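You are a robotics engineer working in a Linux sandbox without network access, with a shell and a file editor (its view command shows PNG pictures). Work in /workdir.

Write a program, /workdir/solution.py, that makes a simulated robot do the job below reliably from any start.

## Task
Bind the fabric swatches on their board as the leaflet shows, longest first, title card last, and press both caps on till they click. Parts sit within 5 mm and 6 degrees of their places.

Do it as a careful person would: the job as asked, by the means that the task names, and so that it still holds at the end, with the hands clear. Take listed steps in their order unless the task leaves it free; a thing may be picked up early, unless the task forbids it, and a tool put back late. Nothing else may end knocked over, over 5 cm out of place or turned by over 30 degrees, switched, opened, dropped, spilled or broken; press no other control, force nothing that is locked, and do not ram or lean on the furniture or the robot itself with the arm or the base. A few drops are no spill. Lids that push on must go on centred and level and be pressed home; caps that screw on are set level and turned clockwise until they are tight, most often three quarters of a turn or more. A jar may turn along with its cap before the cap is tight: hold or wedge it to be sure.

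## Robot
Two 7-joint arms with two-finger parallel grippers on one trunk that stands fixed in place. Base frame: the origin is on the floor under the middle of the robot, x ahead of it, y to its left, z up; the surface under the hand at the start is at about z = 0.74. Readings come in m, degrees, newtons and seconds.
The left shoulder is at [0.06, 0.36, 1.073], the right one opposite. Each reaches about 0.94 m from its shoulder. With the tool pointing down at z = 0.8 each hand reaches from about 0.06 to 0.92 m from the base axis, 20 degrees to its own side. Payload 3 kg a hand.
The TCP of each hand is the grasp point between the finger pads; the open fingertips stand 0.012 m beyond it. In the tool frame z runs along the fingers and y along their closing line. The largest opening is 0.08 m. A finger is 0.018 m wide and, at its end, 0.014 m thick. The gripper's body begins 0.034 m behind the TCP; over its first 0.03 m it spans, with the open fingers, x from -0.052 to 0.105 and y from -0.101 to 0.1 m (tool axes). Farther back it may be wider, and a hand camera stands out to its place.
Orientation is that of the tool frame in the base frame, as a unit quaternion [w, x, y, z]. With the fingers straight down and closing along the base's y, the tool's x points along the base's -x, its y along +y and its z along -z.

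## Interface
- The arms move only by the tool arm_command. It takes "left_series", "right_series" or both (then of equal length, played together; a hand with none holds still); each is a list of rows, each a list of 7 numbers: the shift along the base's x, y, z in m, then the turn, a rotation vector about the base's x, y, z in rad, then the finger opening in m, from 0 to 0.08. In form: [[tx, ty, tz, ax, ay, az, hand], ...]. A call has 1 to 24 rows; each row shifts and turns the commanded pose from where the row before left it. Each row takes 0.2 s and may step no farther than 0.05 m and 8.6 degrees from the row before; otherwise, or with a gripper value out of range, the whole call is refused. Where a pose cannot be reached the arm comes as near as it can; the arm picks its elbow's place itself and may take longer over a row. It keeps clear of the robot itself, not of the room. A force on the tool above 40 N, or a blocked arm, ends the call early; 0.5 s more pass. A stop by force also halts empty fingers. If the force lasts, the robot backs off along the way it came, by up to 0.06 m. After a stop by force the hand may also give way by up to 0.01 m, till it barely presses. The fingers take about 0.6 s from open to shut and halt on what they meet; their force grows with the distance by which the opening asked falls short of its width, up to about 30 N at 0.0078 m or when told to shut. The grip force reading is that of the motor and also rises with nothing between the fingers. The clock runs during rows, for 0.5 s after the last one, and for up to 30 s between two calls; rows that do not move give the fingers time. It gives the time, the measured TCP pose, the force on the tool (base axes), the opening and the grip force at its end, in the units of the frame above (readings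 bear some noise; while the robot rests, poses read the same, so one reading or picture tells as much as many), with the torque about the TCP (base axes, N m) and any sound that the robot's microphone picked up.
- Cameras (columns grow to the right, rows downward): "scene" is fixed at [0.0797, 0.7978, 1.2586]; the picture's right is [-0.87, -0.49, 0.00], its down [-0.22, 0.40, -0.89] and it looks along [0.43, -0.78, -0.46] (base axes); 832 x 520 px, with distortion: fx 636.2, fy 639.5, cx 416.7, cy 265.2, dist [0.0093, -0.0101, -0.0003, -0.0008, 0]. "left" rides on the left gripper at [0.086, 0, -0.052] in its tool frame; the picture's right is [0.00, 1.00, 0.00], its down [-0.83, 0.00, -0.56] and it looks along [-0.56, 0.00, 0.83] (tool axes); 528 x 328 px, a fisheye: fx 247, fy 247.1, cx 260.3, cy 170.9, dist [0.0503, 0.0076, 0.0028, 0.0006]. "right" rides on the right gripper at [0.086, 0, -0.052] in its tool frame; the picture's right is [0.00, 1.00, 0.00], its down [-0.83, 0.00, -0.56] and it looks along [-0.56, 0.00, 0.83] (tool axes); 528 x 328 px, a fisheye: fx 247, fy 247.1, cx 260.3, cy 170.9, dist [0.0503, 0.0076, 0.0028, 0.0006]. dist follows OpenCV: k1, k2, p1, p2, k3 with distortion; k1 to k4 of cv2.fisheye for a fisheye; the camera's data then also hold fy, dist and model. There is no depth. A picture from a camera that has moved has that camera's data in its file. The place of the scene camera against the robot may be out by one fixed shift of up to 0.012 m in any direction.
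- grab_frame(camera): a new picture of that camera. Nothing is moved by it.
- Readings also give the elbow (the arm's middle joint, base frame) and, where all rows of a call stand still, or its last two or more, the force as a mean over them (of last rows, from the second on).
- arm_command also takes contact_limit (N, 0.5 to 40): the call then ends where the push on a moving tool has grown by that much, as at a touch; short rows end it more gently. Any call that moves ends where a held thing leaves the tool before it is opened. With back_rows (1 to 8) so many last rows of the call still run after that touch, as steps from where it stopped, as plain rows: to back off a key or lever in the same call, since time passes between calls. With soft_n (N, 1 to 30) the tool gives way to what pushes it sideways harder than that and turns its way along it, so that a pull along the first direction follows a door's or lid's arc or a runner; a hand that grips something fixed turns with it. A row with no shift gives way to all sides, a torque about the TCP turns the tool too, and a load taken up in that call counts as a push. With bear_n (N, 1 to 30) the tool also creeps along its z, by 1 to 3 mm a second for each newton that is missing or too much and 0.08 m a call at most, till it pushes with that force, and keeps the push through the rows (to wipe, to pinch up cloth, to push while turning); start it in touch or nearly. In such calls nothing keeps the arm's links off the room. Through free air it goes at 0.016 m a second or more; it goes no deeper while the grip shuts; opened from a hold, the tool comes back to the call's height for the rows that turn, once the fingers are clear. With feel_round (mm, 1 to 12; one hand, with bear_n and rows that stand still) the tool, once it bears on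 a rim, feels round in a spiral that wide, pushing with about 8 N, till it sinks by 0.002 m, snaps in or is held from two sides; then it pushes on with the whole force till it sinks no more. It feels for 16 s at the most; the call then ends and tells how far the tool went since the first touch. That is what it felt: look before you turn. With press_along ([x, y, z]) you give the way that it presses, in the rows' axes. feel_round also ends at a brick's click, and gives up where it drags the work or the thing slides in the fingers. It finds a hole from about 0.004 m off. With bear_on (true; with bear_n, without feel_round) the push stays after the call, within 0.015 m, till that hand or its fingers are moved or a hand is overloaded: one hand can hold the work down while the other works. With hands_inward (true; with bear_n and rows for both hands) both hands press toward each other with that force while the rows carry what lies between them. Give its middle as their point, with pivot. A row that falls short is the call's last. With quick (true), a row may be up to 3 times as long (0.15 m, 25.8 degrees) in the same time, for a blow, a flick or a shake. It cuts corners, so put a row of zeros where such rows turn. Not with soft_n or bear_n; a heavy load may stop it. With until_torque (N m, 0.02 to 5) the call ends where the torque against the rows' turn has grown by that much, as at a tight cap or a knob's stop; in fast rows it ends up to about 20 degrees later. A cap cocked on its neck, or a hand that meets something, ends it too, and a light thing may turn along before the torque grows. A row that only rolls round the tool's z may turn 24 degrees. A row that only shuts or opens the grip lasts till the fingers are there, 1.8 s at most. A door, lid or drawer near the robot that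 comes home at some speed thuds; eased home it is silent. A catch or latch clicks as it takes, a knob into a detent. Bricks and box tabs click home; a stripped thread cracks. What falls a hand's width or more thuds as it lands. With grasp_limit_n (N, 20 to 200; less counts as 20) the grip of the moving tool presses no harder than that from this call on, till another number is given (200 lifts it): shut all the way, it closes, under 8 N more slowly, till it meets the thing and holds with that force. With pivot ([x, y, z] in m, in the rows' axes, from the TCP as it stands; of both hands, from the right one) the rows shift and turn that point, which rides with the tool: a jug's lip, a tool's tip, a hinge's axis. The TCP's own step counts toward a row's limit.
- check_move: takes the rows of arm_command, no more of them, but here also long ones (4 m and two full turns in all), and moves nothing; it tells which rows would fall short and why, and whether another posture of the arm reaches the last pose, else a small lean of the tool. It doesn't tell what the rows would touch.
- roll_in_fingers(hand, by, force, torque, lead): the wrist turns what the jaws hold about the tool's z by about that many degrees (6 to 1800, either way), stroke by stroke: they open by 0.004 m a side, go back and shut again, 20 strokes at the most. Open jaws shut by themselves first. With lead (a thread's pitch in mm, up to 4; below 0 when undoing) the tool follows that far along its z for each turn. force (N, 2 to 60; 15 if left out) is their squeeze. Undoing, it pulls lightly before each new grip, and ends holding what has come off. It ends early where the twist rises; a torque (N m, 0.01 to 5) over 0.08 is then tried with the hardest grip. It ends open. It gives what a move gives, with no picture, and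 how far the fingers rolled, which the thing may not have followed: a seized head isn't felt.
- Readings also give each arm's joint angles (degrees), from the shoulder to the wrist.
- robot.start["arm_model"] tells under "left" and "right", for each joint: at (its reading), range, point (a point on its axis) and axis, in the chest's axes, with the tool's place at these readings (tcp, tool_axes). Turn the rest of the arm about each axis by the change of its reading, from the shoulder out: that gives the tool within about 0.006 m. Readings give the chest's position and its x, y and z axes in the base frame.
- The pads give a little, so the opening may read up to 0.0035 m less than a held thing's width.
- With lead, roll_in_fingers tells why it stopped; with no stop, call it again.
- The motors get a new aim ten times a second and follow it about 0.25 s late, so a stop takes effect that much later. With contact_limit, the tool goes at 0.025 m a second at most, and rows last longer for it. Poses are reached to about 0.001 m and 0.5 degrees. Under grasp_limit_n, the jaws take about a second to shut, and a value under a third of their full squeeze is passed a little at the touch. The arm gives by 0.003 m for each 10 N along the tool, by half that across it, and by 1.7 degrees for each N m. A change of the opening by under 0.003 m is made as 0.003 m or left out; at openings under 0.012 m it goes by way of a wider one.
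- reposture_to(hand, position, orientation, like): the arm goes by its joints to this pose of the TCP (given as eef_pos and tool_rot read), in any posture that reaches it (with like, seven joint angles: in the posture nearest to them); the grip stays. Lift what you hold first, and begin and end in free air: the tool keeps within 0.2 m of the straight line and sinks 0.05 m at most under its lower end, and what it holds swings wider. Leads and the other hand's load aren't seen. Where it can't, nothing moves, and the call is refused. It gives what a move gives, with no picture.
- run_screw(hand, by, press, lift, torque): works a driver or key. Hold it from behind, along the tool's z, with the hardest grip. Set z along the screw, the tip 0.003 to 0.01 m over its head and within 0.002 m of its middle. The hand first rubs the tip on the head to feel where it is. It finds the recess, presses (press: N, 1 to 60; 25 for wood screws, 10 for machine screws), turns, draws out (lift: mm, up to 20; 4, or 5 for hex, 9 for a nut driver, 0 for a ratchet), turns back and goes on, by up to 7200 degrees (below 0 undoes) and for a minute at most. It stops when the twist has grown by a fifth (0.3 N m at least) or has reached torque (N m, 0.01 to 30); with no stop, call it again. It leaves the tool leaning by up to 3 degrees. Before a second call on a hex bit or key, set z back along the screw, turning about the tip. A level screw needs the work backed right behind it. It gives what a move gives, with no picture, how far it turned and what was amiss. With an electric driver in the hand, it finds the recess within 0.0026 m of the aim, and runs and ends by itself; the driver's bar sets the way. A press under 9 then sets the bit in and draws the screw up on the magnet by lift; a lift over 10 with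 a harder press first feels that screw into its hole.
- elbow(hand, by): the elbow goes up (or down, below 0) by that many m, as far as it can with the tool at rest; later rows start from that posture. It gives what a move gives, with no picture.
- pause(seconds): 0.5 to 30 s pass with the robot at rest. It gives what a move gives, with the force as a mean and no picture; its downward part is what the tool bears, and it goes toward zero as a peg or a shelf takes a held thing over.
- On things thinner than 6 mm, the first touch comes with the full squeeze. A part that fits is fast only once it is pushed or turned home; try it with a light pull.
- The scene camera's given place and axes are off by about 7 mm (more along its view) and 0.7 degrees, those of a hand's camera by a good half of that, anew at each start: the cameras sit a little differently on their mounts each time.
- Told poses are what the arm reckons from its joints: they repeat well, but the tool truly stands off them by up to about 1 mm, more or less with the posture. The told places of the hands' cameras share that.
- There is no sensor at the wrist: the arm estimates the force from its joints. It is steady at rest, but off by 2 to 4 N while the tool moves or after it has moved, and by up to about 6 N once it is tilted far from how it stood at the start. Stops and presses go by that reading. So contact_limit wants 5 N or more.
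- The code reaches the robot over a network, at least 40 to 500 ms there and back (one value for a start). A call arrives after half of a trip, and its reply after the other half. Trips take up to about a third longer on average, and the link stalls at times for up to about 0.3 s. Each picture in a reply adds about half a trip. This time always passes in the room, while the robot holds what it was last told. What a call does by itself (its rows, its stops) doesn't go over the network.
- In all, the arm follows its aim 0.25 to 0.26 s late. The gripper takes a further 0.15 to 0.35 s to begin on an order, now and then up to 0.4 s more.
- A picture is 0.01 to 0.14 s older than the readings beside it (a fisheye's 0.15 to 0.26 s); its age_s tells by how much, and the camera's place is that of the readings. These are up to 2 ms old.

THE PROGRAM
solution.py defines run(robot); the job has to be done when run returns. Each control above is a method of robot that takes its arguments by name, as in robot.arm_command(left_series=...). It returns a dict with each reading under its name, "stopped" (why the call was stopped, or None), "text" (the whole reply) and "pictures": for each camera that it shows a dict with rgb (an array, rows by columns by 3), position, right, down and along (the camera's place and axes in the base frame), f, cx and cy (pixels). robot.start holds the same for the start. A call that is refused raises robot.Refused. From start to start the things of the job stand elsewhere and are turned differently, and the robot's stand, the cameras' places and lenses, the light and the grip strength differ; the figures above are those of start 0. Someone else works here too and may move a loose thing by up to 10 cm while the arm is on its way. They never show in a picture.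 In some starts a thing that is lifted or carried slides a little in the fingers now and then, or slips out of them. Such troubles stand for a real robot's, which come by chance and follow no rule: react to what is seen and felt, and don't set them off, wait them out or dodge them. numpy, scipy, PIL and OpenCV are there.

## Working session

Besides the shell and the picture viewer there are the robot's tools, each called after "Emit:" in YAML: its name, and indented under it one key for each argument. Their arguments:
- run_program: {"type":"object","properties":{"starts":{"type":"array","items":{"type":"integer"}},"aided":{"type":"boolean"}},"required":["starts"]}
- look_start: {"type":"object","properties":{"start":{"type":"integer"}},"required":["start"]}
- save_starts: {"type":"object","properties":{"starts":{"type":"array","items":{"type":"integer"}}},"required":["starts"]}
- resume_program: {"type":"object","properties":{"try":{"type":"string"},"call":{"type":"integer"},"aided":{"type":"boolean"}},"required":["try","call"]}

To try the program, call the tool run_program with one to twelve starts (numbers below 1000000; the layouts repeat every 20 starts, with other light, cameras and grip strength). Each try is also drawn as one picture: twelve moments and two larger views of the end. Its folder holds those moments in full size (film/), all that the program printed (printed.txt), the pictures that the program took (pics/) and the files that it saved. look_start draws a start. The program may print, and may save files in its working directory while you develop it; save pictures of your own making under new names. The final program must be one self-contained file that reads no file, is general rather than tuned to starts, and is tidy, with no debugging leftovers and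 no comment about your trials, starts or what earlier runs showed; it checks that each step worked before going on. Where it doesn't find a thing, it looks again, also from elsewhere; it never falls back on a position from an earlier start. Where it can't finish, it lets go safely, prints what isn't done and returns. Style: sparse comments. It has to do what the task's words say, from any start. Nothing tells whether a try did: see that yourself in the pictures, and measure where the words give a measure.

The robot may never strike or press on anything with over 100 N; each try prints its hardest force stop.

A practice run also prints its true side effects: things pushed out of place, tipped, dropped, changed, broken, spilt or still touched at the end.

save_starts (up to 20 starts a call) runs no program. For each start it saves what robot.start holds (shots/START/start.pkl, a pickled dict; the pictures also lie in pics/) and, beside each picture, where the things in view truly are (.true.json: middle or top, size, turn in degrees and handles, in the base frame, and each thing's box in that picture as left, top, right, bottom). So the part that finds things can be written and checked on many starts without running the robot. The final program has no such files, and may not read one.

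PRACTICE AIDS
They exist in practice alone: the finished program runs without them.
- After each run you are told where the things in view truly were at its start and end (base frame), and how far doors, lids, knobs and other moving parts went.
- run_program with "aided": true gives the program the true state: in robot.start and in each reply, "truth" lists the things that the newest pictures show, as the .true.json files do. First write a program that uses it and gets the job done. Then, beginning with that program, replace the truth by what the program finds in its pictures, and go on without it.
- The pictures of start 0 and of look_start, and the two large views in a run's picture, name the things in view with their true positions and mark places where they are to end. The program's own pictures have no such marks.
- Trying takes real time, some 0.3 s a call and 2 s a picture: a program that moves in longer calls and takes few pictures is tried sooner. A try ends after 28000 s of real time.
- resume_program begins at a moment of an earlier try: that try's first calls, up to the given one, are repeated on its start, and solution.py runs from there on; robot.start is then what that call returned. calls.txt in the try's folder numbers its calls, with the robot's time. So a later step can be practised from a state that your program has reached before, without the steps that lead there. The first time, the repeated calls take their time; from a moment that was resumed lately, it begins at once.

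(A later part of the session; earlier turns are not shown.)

View /tmp/m.png

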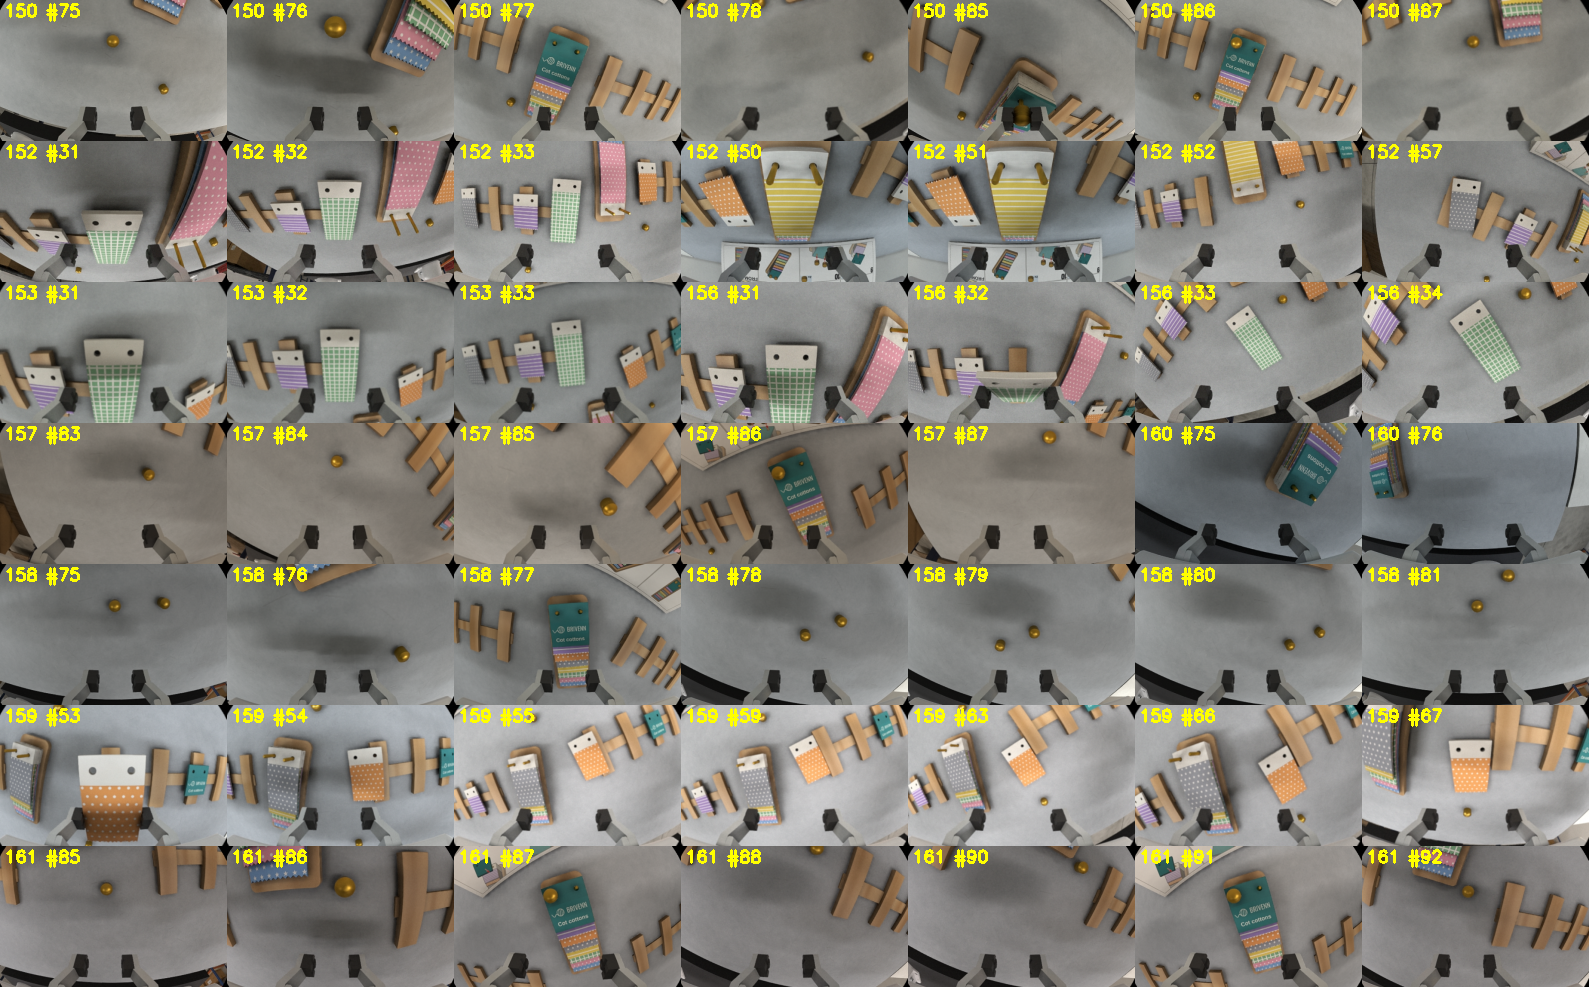

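```bash
cd /workdir; cmp solution.py keep/v9/solution_clean.py && cmp solution.py runs/043_start161/solution.py && echo same; grep -nE "open\(|pickle|truth|print\(|import " solution.py; grep -n "#" solution.py | cut -c1-150; cat dev/p2_view.py
```

```text
same
2:import copy
4:import cv2
5:import numpy as np
6:from scipy.cluster.hierarchy import fclusterdata
7:from scipy.optimize import linear_sum_assignment
8:from scipy.spatial import cKDTree
9:from scipy.spatial.transform import Rotation
1922:                print(f"The {hand.name} hand could not be parked: {reason}")
1936:        print(f"Not done: {trouble}; {scene.bound} of {len(LENGTHS)} cards and {scene.capped} of 2 caps are on.")
1938:        print("Done: all cards are bound and both caps are on.")
30:# A cap's profile as (height over its middle, radius), and the height of its middle when it is home.
137:# ---------------------------------------------------------------- pictures
315:# ---------------------------------------------------------------- cards
370:    # An edge point fixes the card only across the plane through the edge and the camera.
551:# ---------------------------------------------------------------- posts and caps
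817:# ---------------------------------------------------------------- moving
820:# Boxes round the hand's body, its camera and the wrist (tool frame).
1067:# ---------------------------------------------------------------- the scene
1283:# ---------------------------------------------------------------- the job
1286:# Clearance under the fingertips, and the least they must reach down a card's edge.
1288:# The cost of having to lay a thing down and take it anew, and the swing (degrees) that makes a card tip over.
1332:    # ------------------------------------------------------------ looking
1428:    # ------------------------------------------------------------ making room for a good hold
1477:        # What lies on a rest may drag it along, so it is drawn only by short steps, and best toward the rest's place.
1539:    # ------------------------------------------------------------ cards
1712:    # ------------------------------------------------------------ caps
1817:                # The fingers have centred the cap sideways; its height is set so that this picture agrees lengthwise.
# ---------------------------------------------------------------- pictures

class Camera:
    """What has been learnt of one hand camera: its mounting error and its colour cast."""

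    def __init__(self):
        self.error = np.zeros(6)
        self.gain = np.ones(3, np.float32)
        self.casts = []
        self.sightings = []

    def learn_cast(self, view):
        points = lattice(np.arange(0.36, 0.76, 0.01), np.arange(-0.45, 0.55, 0.01), [TABLE])
        raw = view.pick(view.rgb, points[view.sees(points)])
        raw = raw[(raw.min(1) > 25) & (raw.max(1) < 250)]
        if len(raw) < 200:
            return
        chroma = np.log(raw / raw[:, 1:2])
        mode = np.median(chroma, 0)
        for radius in (0.15, 0.08, 0.05):
            near = np.linalg.norm(chroma - mode, axis=1) < radius
            if near.any():
                mode = chroma[near].mean(0)
        self.casts.append(mode)
        self.gain = np.exp(np.median(self.casts, 0)).astype(np.float32)

    def calibrate(self):
        """Fits the mounting error to cards' holes that were seen from several places; returns their scatter."""
        def misses(error):
            self.error = error
            out = [error[:3] / np.radians(0.4), error[3:] / (4 * MM)]
            for group in self.sightings:
                seen = np.array([view.hit(pixels, ON_REST)[:, :2] for view, pixels, _ in group])
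                sigma = np.array([s for _, _, s in group])
                loose = np.hypot(sigma, 0.25 * MM)
                middles, gaps = seen.mean(1), seen[:, 0] - seen[:, 1]
                gap = np.average(gaps, 0, sigma ** -2)
                out.append(((middles - np.average(middles, 0, loose ** -2)) / loose[:, None]).ravel())
                out.append(((gaps - gap * HOLE_GAP / np.linalg.norm(gap)) / sigma[:, None]).ravel())
            return np.concatenate(out)

        error = self.error
        for scale in (30, 8, 3, 2, 2):
            miss = misses(error)
            slope = np.array([misses(error + step) - miss for step in 1e-5 * np.eye(6)]).T / 1e-5
            weight = 1 / np.sqrt(1 + (miss / scale) ** 2)
            weight[:6] = 1
            error = error - solve(slope * weight[:, None], miss * weight)
        self.error, scatter = error, []
        for group in self.sightings:
            places = np.array([view.hit(pixels, ON_REST).mean(0) for view, pixels, _ in group])
            scatter.extend(np.linalg.norm(places - places.mean(0), axis=1))
        return float(np.percentile(scatter, 90)) if scatter else np.inf


class View:
    """A hand camera's picture, with the pose of the hand that took it."""

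    def __init__(self, picture, camera, tcp, axes, opening):
        self.camera, self.tcp, self.axes = camera, tcp, axes
        self.rgb = np.asarray(picture["rgb"], np.float32)
        self.told_place = np.array(picture["position"], float)
        self.told_axes = Rotation.from_matrix(np.array([picture[k] for k in ("right", "down", "along")]).T).as_matrix()
        self.focal = np.array([picture["f"], picture["fy"]])
        self.middle = np.array([picture["cx"], picture["cy"]])
        self.lens = np.array(picture["dist"], float)
        self.clear = self._clear_part(opening)

    @property
    def place(self):
        return self.told_place + self.told_axes @ self.camera.error[3:]

    @property
    def frame(self):
        return self.told_axes @ spin(self.camera.error[:3])

    def _stretch(self, angle):
        return 1 + sum(k * angle ** (2 * i + 2) for i, k in enumerate(self.lens))

    def project(self, points):
        q = (points - self.place) @ self.frame
        off = np.hypot(q[..., 0], q[..., 1]) + 1e-12
        angle = np.arctan2(off, q[..., 2])
        return q[..., :2] * (angle * self._stretch(angle) / off)[..., None] * self.focal + self.middle

    def hit(self, pixels, z):
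        """Where the pixels' rays meet the level plane at z."""
        m = (pixels - self.middle) / self.focal
        angle = off = np.linalg.norm(m, axis=-1, keepdims=True) + 1e-12
        for _ in range(8):
            angle = off / self._stretch(angle)
        ray = np.concatenate([m * np.sin(angle) / off, np.cos(angle)], -1) @ self.frame.T
        return self.place + ray * (z - self.place[2]) / ray[..., 2:]

    def in_line(self, point, z):
        """The point at height z that shows where the given one does."""
        return self.place + (point - self.place) * (z - self.place[2]) / (point[..., 2:] - self.place[2])

    def _clear_part(self, opening):
        rows, cols = np.indices(self.rgb.shape[:2])
        clear = (np.hypot(cols - self.middle[0], rows - self.middle[1]) < 1.1 * self.focal[0]).astype(np.uint8)
        clear[:2] = clear[-2:] = clear[:, :2] = clear[:, -2:] = 0
        for side in (-1, 1):
            pad = lattice([-0.011, 0.011], side * (opening / 2 + np.array([-0.001, 0.017])), [-0.011, 0.012])
            root = lattice([-0.013, 0.013], side * (opening / 2 + np.array([0.008, 0.03])), [-0.04, -0.022])
            heel = lattice([-0.02, 0.023], side * np.array([0.045, 0.105]), [-0.06, -0.035])
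            for part in (pad, np.vstack([root, pad[(pad[:, 2] < 0) & (abs(pad[:, 1]) > opening / 2)]]), heel):
                self._blank(clear, self.tcp + part @ self.axes.T)
        return clear

    def _blank(self, clear, corners):
        cv2.fillConvexPoly(clear, cv2.convexHull(np.round(self.project(corners)).astype(np.int32)), 0)

    def without(self, *bodies):
        """The same picture, leaving out what the convex bodies with these corners hide."""
        twin = copy.copy(self)
        twin.clear = self.clear.copy()
        for corners in bodies:
            self._blank(twin.clear, corners)
        return twin

    def pick(self, image, points, how=cv2.INTER_LINEAR):
        pixels = self.project(points).astype(np.float32).reshape(-1, 2)
        count = len(pixels)
        grid = np.resize(pixels, (count // 512 + 1, 512, 2))
        values = cv2.remap(image, grid, None, how, borderMode=cv2.BORDER_CONSTANT)
        return values.reshape(-1, *image.shape[2:])[:count].reshape(points.shape[:-1] + image.shape[2:])

    def sees(self, points):
        return self.pick(self.clear, points, cv2.INTER_NEAREST) > 0

    def colour(self, points):
        """Colours at the points, balanced so that the table is grey."""
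        return np.maximum(self.pick(self.rgb, points, cv2.INTER_CUBIC), 0) / self.camera.gain

    def yellowness(self):
        return -chroma(cv2.GaussianBlur(self.rgb, (0, 0), 0.7) / self.camera.gain)[..., 1]

    def grain(self, points):
        """Size of a pixel on a level surface at the points."""
        reach = np.linalg.norm(points - self.place, axis=-1)
        return reach / self.focal[0] * np.sqrt(reach / np.maximum(self.place[2] - points[..., 2], MM))


def chroma(colour):
    """Logarithms of red and blue over green."""
    logs = np.log(colour + 6)
    return np.stack([logs[..., 0] - logs[..., 1], logs[..., 2] - logs[..., 1]], -1)


def level_grid(centre, half_x, half_y, step, z):
    xs, ys = centre[0] + np.arange(-half_x, half_x, step), centre[1] + np.arange(-half_y, half_y, step)
    return lattice(xs, ys, [z]).reshape(len(xs), len(ys), 3)


def peaks(score, floor, spacing):
    top = cv2.dilate(score, np.ones((spacing, spacing), np.uint8))
    found = np.argwhere((score >= top) & (score > floor))
    return sorted(map(tuple, found), key=lambda at: -score[at])


def ring(radius):
    half = int(np.ceil(radius)) + 1
    rows, cols = np.indices((2 * half + 1, 2 * half + 1)) - half
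    return (abs(np.hypot(rows, cols) - radius) < 0.6).astype(np.uint8)


def best_step(strength, offsets):
    """Place and height of the peak of each row, preferring those near offset 0."""
    at = np.argmax((strength * np.exp(-0.8 * (offsets / offsets[-1]) ** 2))[:, 1:-1], 1) + 1
    rows = np.arange(len(at))
    for _ in range(3):
        at = np.clip(at + np.argmax([strength[rows, at + k] for k in (-1, 0, 1)], 0) - 1, 1, len(offsets) - 2)
    a, b, c = (strength[rows, at + k] for k in (-1, 0, 1))
    shift = np.clip(0.5 * (a - c) / np.minimum(a - 2 * b + c, -1e-9), -1, 1)
    return offsets[at] + shift * (offsets[1] - offsets[0]), np.where((b >= a) & (b >= c), b, 0)
```

```bash
cd /workdir; cat dev/p4_brass.py
```

```text
# ---------------------------------------------------------------- posts and caps

def post_outline(view, tip, floor):
    """Points on the outline of a post that shows down to floor, and their level normals."""
    depths, radii = np.array([0, 3 * MM, POST_TOP - floor]), np.array([1.3 * MM, POST_R, POST_R])
    away = tip - view.place
    bearing, distance = np.arctan2(away[1], away[0]), np.hypot(away[0], away[1])
    angles = bearing + np.arange(24) * np.pi / 12
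    support = (distance * np.cos(angles - bearing)[:, None] + radii) / (depths - away[2])
    depth, radius = (column[np.argmax(support, 1)] for column in (depths, radii))
    if distance > 1.5 * POST_R:
        flank = np.linspace(depths[1], depths[2], 9)[1:-1]
        tangent = np.arccos(-POST_R / distance)
        angles = np.r_[angles, np.repeat([bearing + tangent, bearing - tangent], len(flank))]
        depth, radius = np.r_[depth, flank, flank], np.r_[radius, np.full(2 * len(flank), POST_R)]
    normals = np.stack([np.cos(angles), np.sin(angles), 0 * angles], 1)
    return tip + radius[:, None] * normals - np.outer(depth, UP), normals


def brass_edges(view, points, normals, half):
    """How far along their normals the points lie from where brass ends, and how clear that edge is."""
    grain = view.grain(points).mean()
    half = max(half, 2 * grain)
    offsets = np.linspace(-half, half, 21)
    probes = points[:, None] + offsets[:, None] * normals[:, None]
    inner, outer = (view.colour(probes + s * 0.7 * grain * normals[:, None]) for s in (-1, 1))
    bright = np.maximum(inner, outer).max((1, 2))[:, None] + 15
    shift, strength = best_step((inner - outer) @ np.array([0.3, 0.5, -1.0]) / bright, offsets)
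    return shift, ramp(strength, 0.01, 0.06) * view.sees(probes[:, ::10]).all(1)


def robust_step(normals, shift, weight, prior, grain):
    """The move that brings an outline onto its edges, and the misses that remain; its size may give a little."""
    jacobian, miss = np.column_stack([normals, np.ones(len(normals))]), shift
    for scale in np.geomspace(4 * grain, 0.5 * grain, 6):
        w = weight / np.sqrt(1 + (miss / scale) ** 2)
        x = solve(np.vstack([jacobian * w[:, None], np.diag([*prior, 1])]), np.r_[shift * w, 0, 0, 0, 0])
        miss = shift - jacobian @ x
    return x[:3], miss


def fit_post(view, tip, floor):
    """A post's tip moved onto its outline, and how many points of the outline agree."""
    tip, grain = at_height(tip, POST_TOP), float(view.grain(tip))
    for half in (1.8, 1.2, 1.0):
        points, normals = post_outline(view, tip, floor)
        shift, weight = brass_edges(view, points, normals, half * MM)
        behind = view.in_line(points, floor)
        weight *= np.where(np.linalg.norm((behind - tip)[:, :2], axis=1) > HOLE_R + 0.6 * MM, 1, 0.25)
        move, miss = robust_step(normals, shift, weight, (0.05, 0.05, 1), grain)
        tip = tip + move
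    return tip, float(np.sum(weight[abs(miss) < max(0.4 * MM, grain)]))


class Board:
    """Its frame lies midway between the posts, with x toward the end that they stand at."""

    def __init__(self, left, right, grain):
        self.tips = np.array([at_height(left, POST_TOP), at_height(right, POST_TOP)])
        self.place, self.yaw, self.grain = self.tips.mean(0), wrap(heading(left - right) - 90), grain

    def points(self, local):
        """Local x and y, with z as in the base frame."""
        return at_height(self.place, 0) + np.asarray(local) @ turn(self.yaw).T

    def stands_like(self, other):
        return other is not None and apart(self.place, other.place) < 0.012 and abs(wrap(self.yaw - other.yaw)) < 8

    def posts(self, floor):
        rim = (POST_R + MM) * circle(8)
        return [np.vstack([at_height(tip, floor) + rim, tip + MM * UP + rim]) for tip in self.tips]

    def stack(self, count, margin=0.0):
        layers = [lattice([MARGIN - LENGTHS[i] - margin, MARGIN + margin], [-WIDTH / 2 - margin, WIDTH / 2 + margin],
                          [BOARD_TOP, stack_top(i + 1)]) for i in range(count)]
        return [self.points(layer) for layer in layers]


def stack_top(count):
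    return BOARD_TOP + count * THICK


def find_tips(view, floor):
    """Places where the picture shows a thin upright brass rod between floor and the posts' height."""
    yellow = view.yellowness()
    thin = cv2.morphologyEx(yellow, cv2.MORPH_TOPHAT, np.ones((21, 21), np.uint8))
    pixels = np.argwhere((thin > 0.22) & (yellow > 0.3) & (view.clear > 0))[:, ::-1]
    tips = view.hit(pixels.astype(float), POST_TOP - 2 * MM)
    tips = tips[(view.grain(tips) < 1.8 * MM) & (np.sum((tips - view.place) * view.frame[:, 2], 1) > 0)]
    if not len(tips):
        return []
    away = (tips - view.place) * [1, 1, 0]
    away /= np.linalg.norm(away, axis=1, keepdims=True) + 1e-9
    clear = POST_R + 1.2 * MM + view.grain(tips)[:, None]
    beside = np.cross(away, UP) * clear
    rod = tips - np.linspace(0, 0.8 * (POST_TOP - 2 * MM - floor), 7)[:, None, None] * UP
    core = view.pick(yellow, rod)
    contrast = core - np.maximum(view.pick(yellow, rod + beside), view.pick(yellow, rod - beside))
    end = core[0] - view.pick(yellow, tips + away * clear)
    score = np.minimum(np.sort(contrast, 0)[:5].mean(0), end) + 0.1 * (contrast[0] + end)
    found = []
    for i in np.argsort(-score)[:600]:
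        if score[i] > 0.2 and all(apart(tips[i], tip) > 5 * MM for tip, _ in found):
            found.append((tips[i], float(score[i])))
    fits = [(*fit_post(view, tip, floor), score) for tip, score in found[:12]]
    return [(tip, score) for tip, agree, score in fits if agree > 4]


def is_wood(colour):
    red, blue = np.moveaxis(chroma(colour), -1, 0)
    return (red > 0.1) & (red < 0.42) & (blue < -0.14) & (blue > -0.62)


def rim_match(view, board, count):
    """How well wood fills the board's rim and ends outside it, from -1 to 1."""
    def border(grow, z):
        xs = np.linspace(BOARD_END - BOARD_L + 12 * MM, BOARD_END - 12 * MM, 20)
        sides = lattice(xs, [-BOARD_W / 2 - grow, BOARD_W / 2 + grow], [z])
        ends = lattice([BOARD_END - BOARD_L - grow, BOARD_END + grow], np.linspace(-24, 24, 10) * MM, [z])
        return board.points(np.vstack([sides, ends]))

    view, shares = view.without(*board.stack(count, 2 * MM)), []
    for points, wood in ((border(-4 * MM, BOARD_TOP), True), (border(12 * MM, TABLE + 6 * MM), False)):
        points = points[view.sees(points)]
        shares.append(np.sum(2.0 * (is_wood(view.colour(points)) == wood) - 1) / (len(points) + 4))
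    return float(min(shares))


class Rest(Thing):
    """A wooden comb with a tooth under each of the cards; its frame lies at its middle, with y along its spine."""

    def __init__(self, cards):
        middles = np.array([card.skin().mean(0) for card in cards])
        super().__init__(at_height(middles.mean(0), 0), turn(heading(sum(card.axes[:, 0] for card in cards))))
        self.home, ys = self.place, (middles - self.place) @ self.axes[:, 1]
        teeth = [patch(-0.055, 0.055, 0.014, TOOTH_TOP) + [0, y, 0] for y in ys]
        self.shape = np.vstack(teeth + [patch(-0.009, 0.009, abs(ys).max(), SPINE_TOP)])

    def skin(self):
        return self.points(self.shape)


def fit_rest(views, rest):
    """The rest moved onto the wood that the pictures show, if it fits clearly better there."""
    step, half, reach = 1.5 * MM, 130, 70
    cells = np.arange(-half - reach, half + reach + 1)
    grid = step * lattice(cells, cells).reshape(len(cells), -1, 3)
    points, shifts = grid + at_height(rest.place, TOOTH_TOP - 2 * MM), grid[half:-half, half:-half]
    wood = np.mean([np.where(is_wood(view.colour(points)), 1, -1) * view.sees(points) for view in views], 0)
    best, most = rest, -np.inf
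    for yaw in sorted(range(-24, 25), key=abs):
        axes, outline = turn(yaw) @ rest.axes, np.zeros((2 * half + 1, 2 * half + 1), np.float32)
        outline[tuple(np.round(rest.shape @ axes.T / step).astype(int).T[:2] + half)] = 1
        outline = cv2.morphologyEx(outline, cv2.MORPH_CLOSE, np.ones((5, 5), np.uint8))
        score = cv2.matchTemplate(wood.astype(np.float32), outline / outline.sum(), cv2.TM_CCORR)
        score -= 0.002 * abs(yaw) + np.linalg.norm(shifts, axis=2)
        if yaw == 0:
            most = score[reach, reach] + 0.06
        if score.max() > most:
            best, most = rest.moved(rest.place + shifts.reshape(-1, 3)[score.argmax()], axes), score.max()
    return best


def shows_cap(view, posts):
    """Whether a cap shows on a post at each of the places."""
    probes = posts[:, None] * [1, 1, 0] + (CAP_HOME + 5 * MM) * UP + 5 * MM * circle(8)
    return np.median(view.pick(view.yellowness(), probes), 1) > 0.65


def find_board(view, count, capped=False, known=None):
    """The board with that many cards and perhaps a cap on its left post, or None; a known place needs less proof."""
    tips = find_tips(view, stack_top(count))
    best, most = None, 0.25
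    for right, first in tips:
        grain, around = float(view.grain(right)), right + HOLE_GAP * circle(180)
        partners = [(left, first) for left in around[shows_cap(view, around)]] if capped else tips
        for left, second in partners:
            board, score = Board(left, right, grain), min(first, second)
            if abs(apart(left, right) - HOLE_GAP) > MM + 2 * grain or (known and abs(wrap(board.yaw - known.yaw)) > 90):
                continue
            match = rim_match(view, board, count) + 0.6 * (score > 0.6 and board.stands_like(known))
            if match > 0.3 and match * score > most:
                best, most = board, match * score
    return best


class Cap(Thing):
    """Its frame lies at its middle, with z toward the dome."""

    width = 2 * CAP_R
    shape = np.vstack([radius * circle(36) + height * UP for height, radius in CAP_PROFILE])

    def corners(self):
        return self.points(self.shape)

    def skin(self):
        return self.points(np.vstack([self.shape[::3], CAP_R * circle(12)]) * 1.1)


def cap_outline(view, cap):
    """Points on the cap's outline, in the plane through its middle that faces the camera, and their normals."""
    reach, frame = np.linalg.norm(cap.place - view.place), frame_along(cap.place - view.place)
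    q = (cap.corners() - view.place) @ frame
    hull = cv2.convexHull((q[:, :2] / q[:, 2:] * reach).astype(np.float32))[:, 0]
    hull = np.vstack([hull, hull[:1]])
    way = np.r_[0, np.cumsum(np.linalg.norm(np.diff(hull, axis=0), axis=1))]
    flat = np.stack([np.interp(np.linspace(0, way[-1], 40, endpoint=False), way, column) for column in hull.T], 1)
    along = np.roll(flat, -1, 0) - np.roll(flat, 1, 0)
    normals = along[:, ::-1] * [1, -1] / np.linalg.norm(along, axis=1, keepdims=True)
    return cap.place + flat @ frame[:, :2].T, normals @ frame[:, :2].T


def fit_cap(views, cap):
    """The cap moved onto its outline; with one picture it keeps its height."""
    grain = np.mean([np.linalg.norm(view.place - cap.place) / view.focal[0] for view in views])
    for half in (3.0, 1.8, 1.2):
        outlines = [cap_outline(view, cap) for view in views]
        shift, weight = np.hstack([brass_edges(view, *outline, half * MM) for view, outline in zip(views, outlines)])
        normals = np.vstack([normals for _, normals in outlines])
        move, miss = robust_step(normals, shift, weight, (0.05, 0.05, 0.05 if len(views) > 1 else 50), grain)
        cap = cap.moved(cap.place + move)
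    shown = sum(view.sees(points).sum() for view, (points, _) in zip(views, outlines))
    agree = weight * np.exp(-0.5 * (miss / max(0.3 * MM, 0.6 * grain)) ** 2)
    cap.support = float(agree.sum() / max(shown, 25 * len(views)))
    return cap


def brass_fill(view, cap):
    """How much more brass shows just inside the cap's outline than just outside."""
    points, normals = cap_outline(view, cap)
    probes = np.array([points - 1.2 * MM * normals, points + 1.2 * MM * normals])
    inner, outer = ramp(view.pick(view.yellowness(), probes), 0.4, 0.9)
    return float(np.mean((inner - outer) * view.sees(points)))


def bore_darkness(view, cap):
    """How much darker the middle of the cap's upper end is than all around it."""
    probes = cap.place + CAP_H / 2 * UP + np.array([MM, 5 * MM])[:, None, None] * circle(12)
    inner, outer = np.log(view.colour(probes)[..., 0] + 10)
    return float(np.percentile(outer, 20) - np.median(inner))


def best_cap(views, place, headings=36):
    """The cap near the place as it fits the pictures best: upright, on its head, on its side or on its dome's flank."""
    standing = fit_cap(views, Cap(place, turn(0)))
    domes = np.vstack([circle(headings), circle(headings // 2) - 1.38 * UP])
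    lying = max((fit_cap(views, Cap(standing.place, frame_along(dome))) for dome in domes), key=lambda cap: cap.support)
    if lying.support > standing.support + 0.03:
        return lying
    if np.mean([bore_darkness(view, standing) for view in views]) > 0.1:
        standing.axes = frame_along(-UP)
    return standing


def brass_blobs(view):
    """Pixels at the middles of the brass things of about a cap's size."""
    step, height = MM, view.place[2] - TABLE
    grid = level_grid(view.place, min(0.3, 2 * height), min(0.32, 2 * height), step, TABLE + CAP_H)
    yellow = view.pick(view.yellowness(), grid)
    usable = cv2.erode((view.sees(grid) & (view.grain(grid) < 2.1 * MM)).astype(np.uint8), ring(6))
    around = ring(17).astype(np.float32)
    core = cv2.blur(np.minimum(yellow, 1.1), (11, 11))
    score = cv2.GaussianBlur(core - cv2.filter2D(yellow, -1, around / around.sum()), (0, 0), 2) * usable * (core > 0.78)
    return [view.project(grid[at]) for at in peaks(score, 0.33, 15)[:8]]
```

```bash
cd /workdir; python - <<'E'
import glob,cv2,numpy as np
ims=[]
for r in sorted(glob.glob('/workdir/runs/043_start*')):
    im=np.ascontiguousarray(cv2.imread(sorted(glob.glob(r+'/pics/*.png'))[-1])[0:260,144:384])
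    cv2.putText(im,r[-3:],(4,16),0,0.6,(0,255,255),2); ims.append(im)
cv2.imwrite('/tmp/m.png',np.vstack([np.hstack(ims[i:i+6]) for i in (0,6)]))
E
cat runs/04[123]_start*/printed.txt | sort | uniq -c
```

```text
     32 Done: all cards are bound and both caps are on.
```

View /tmp/m.png

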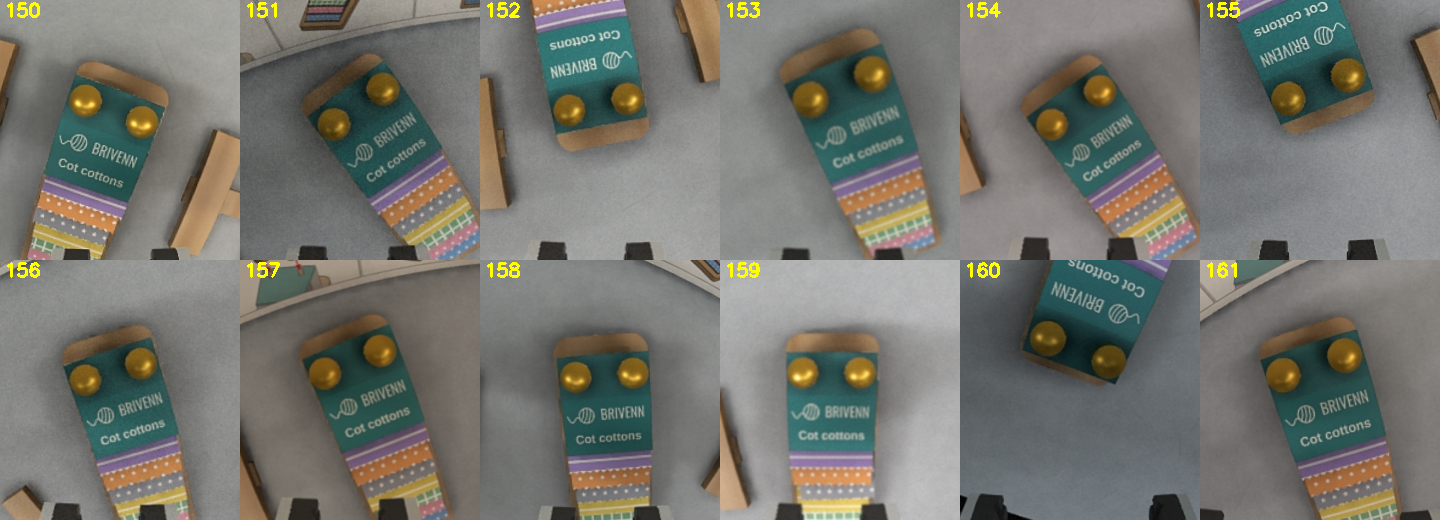

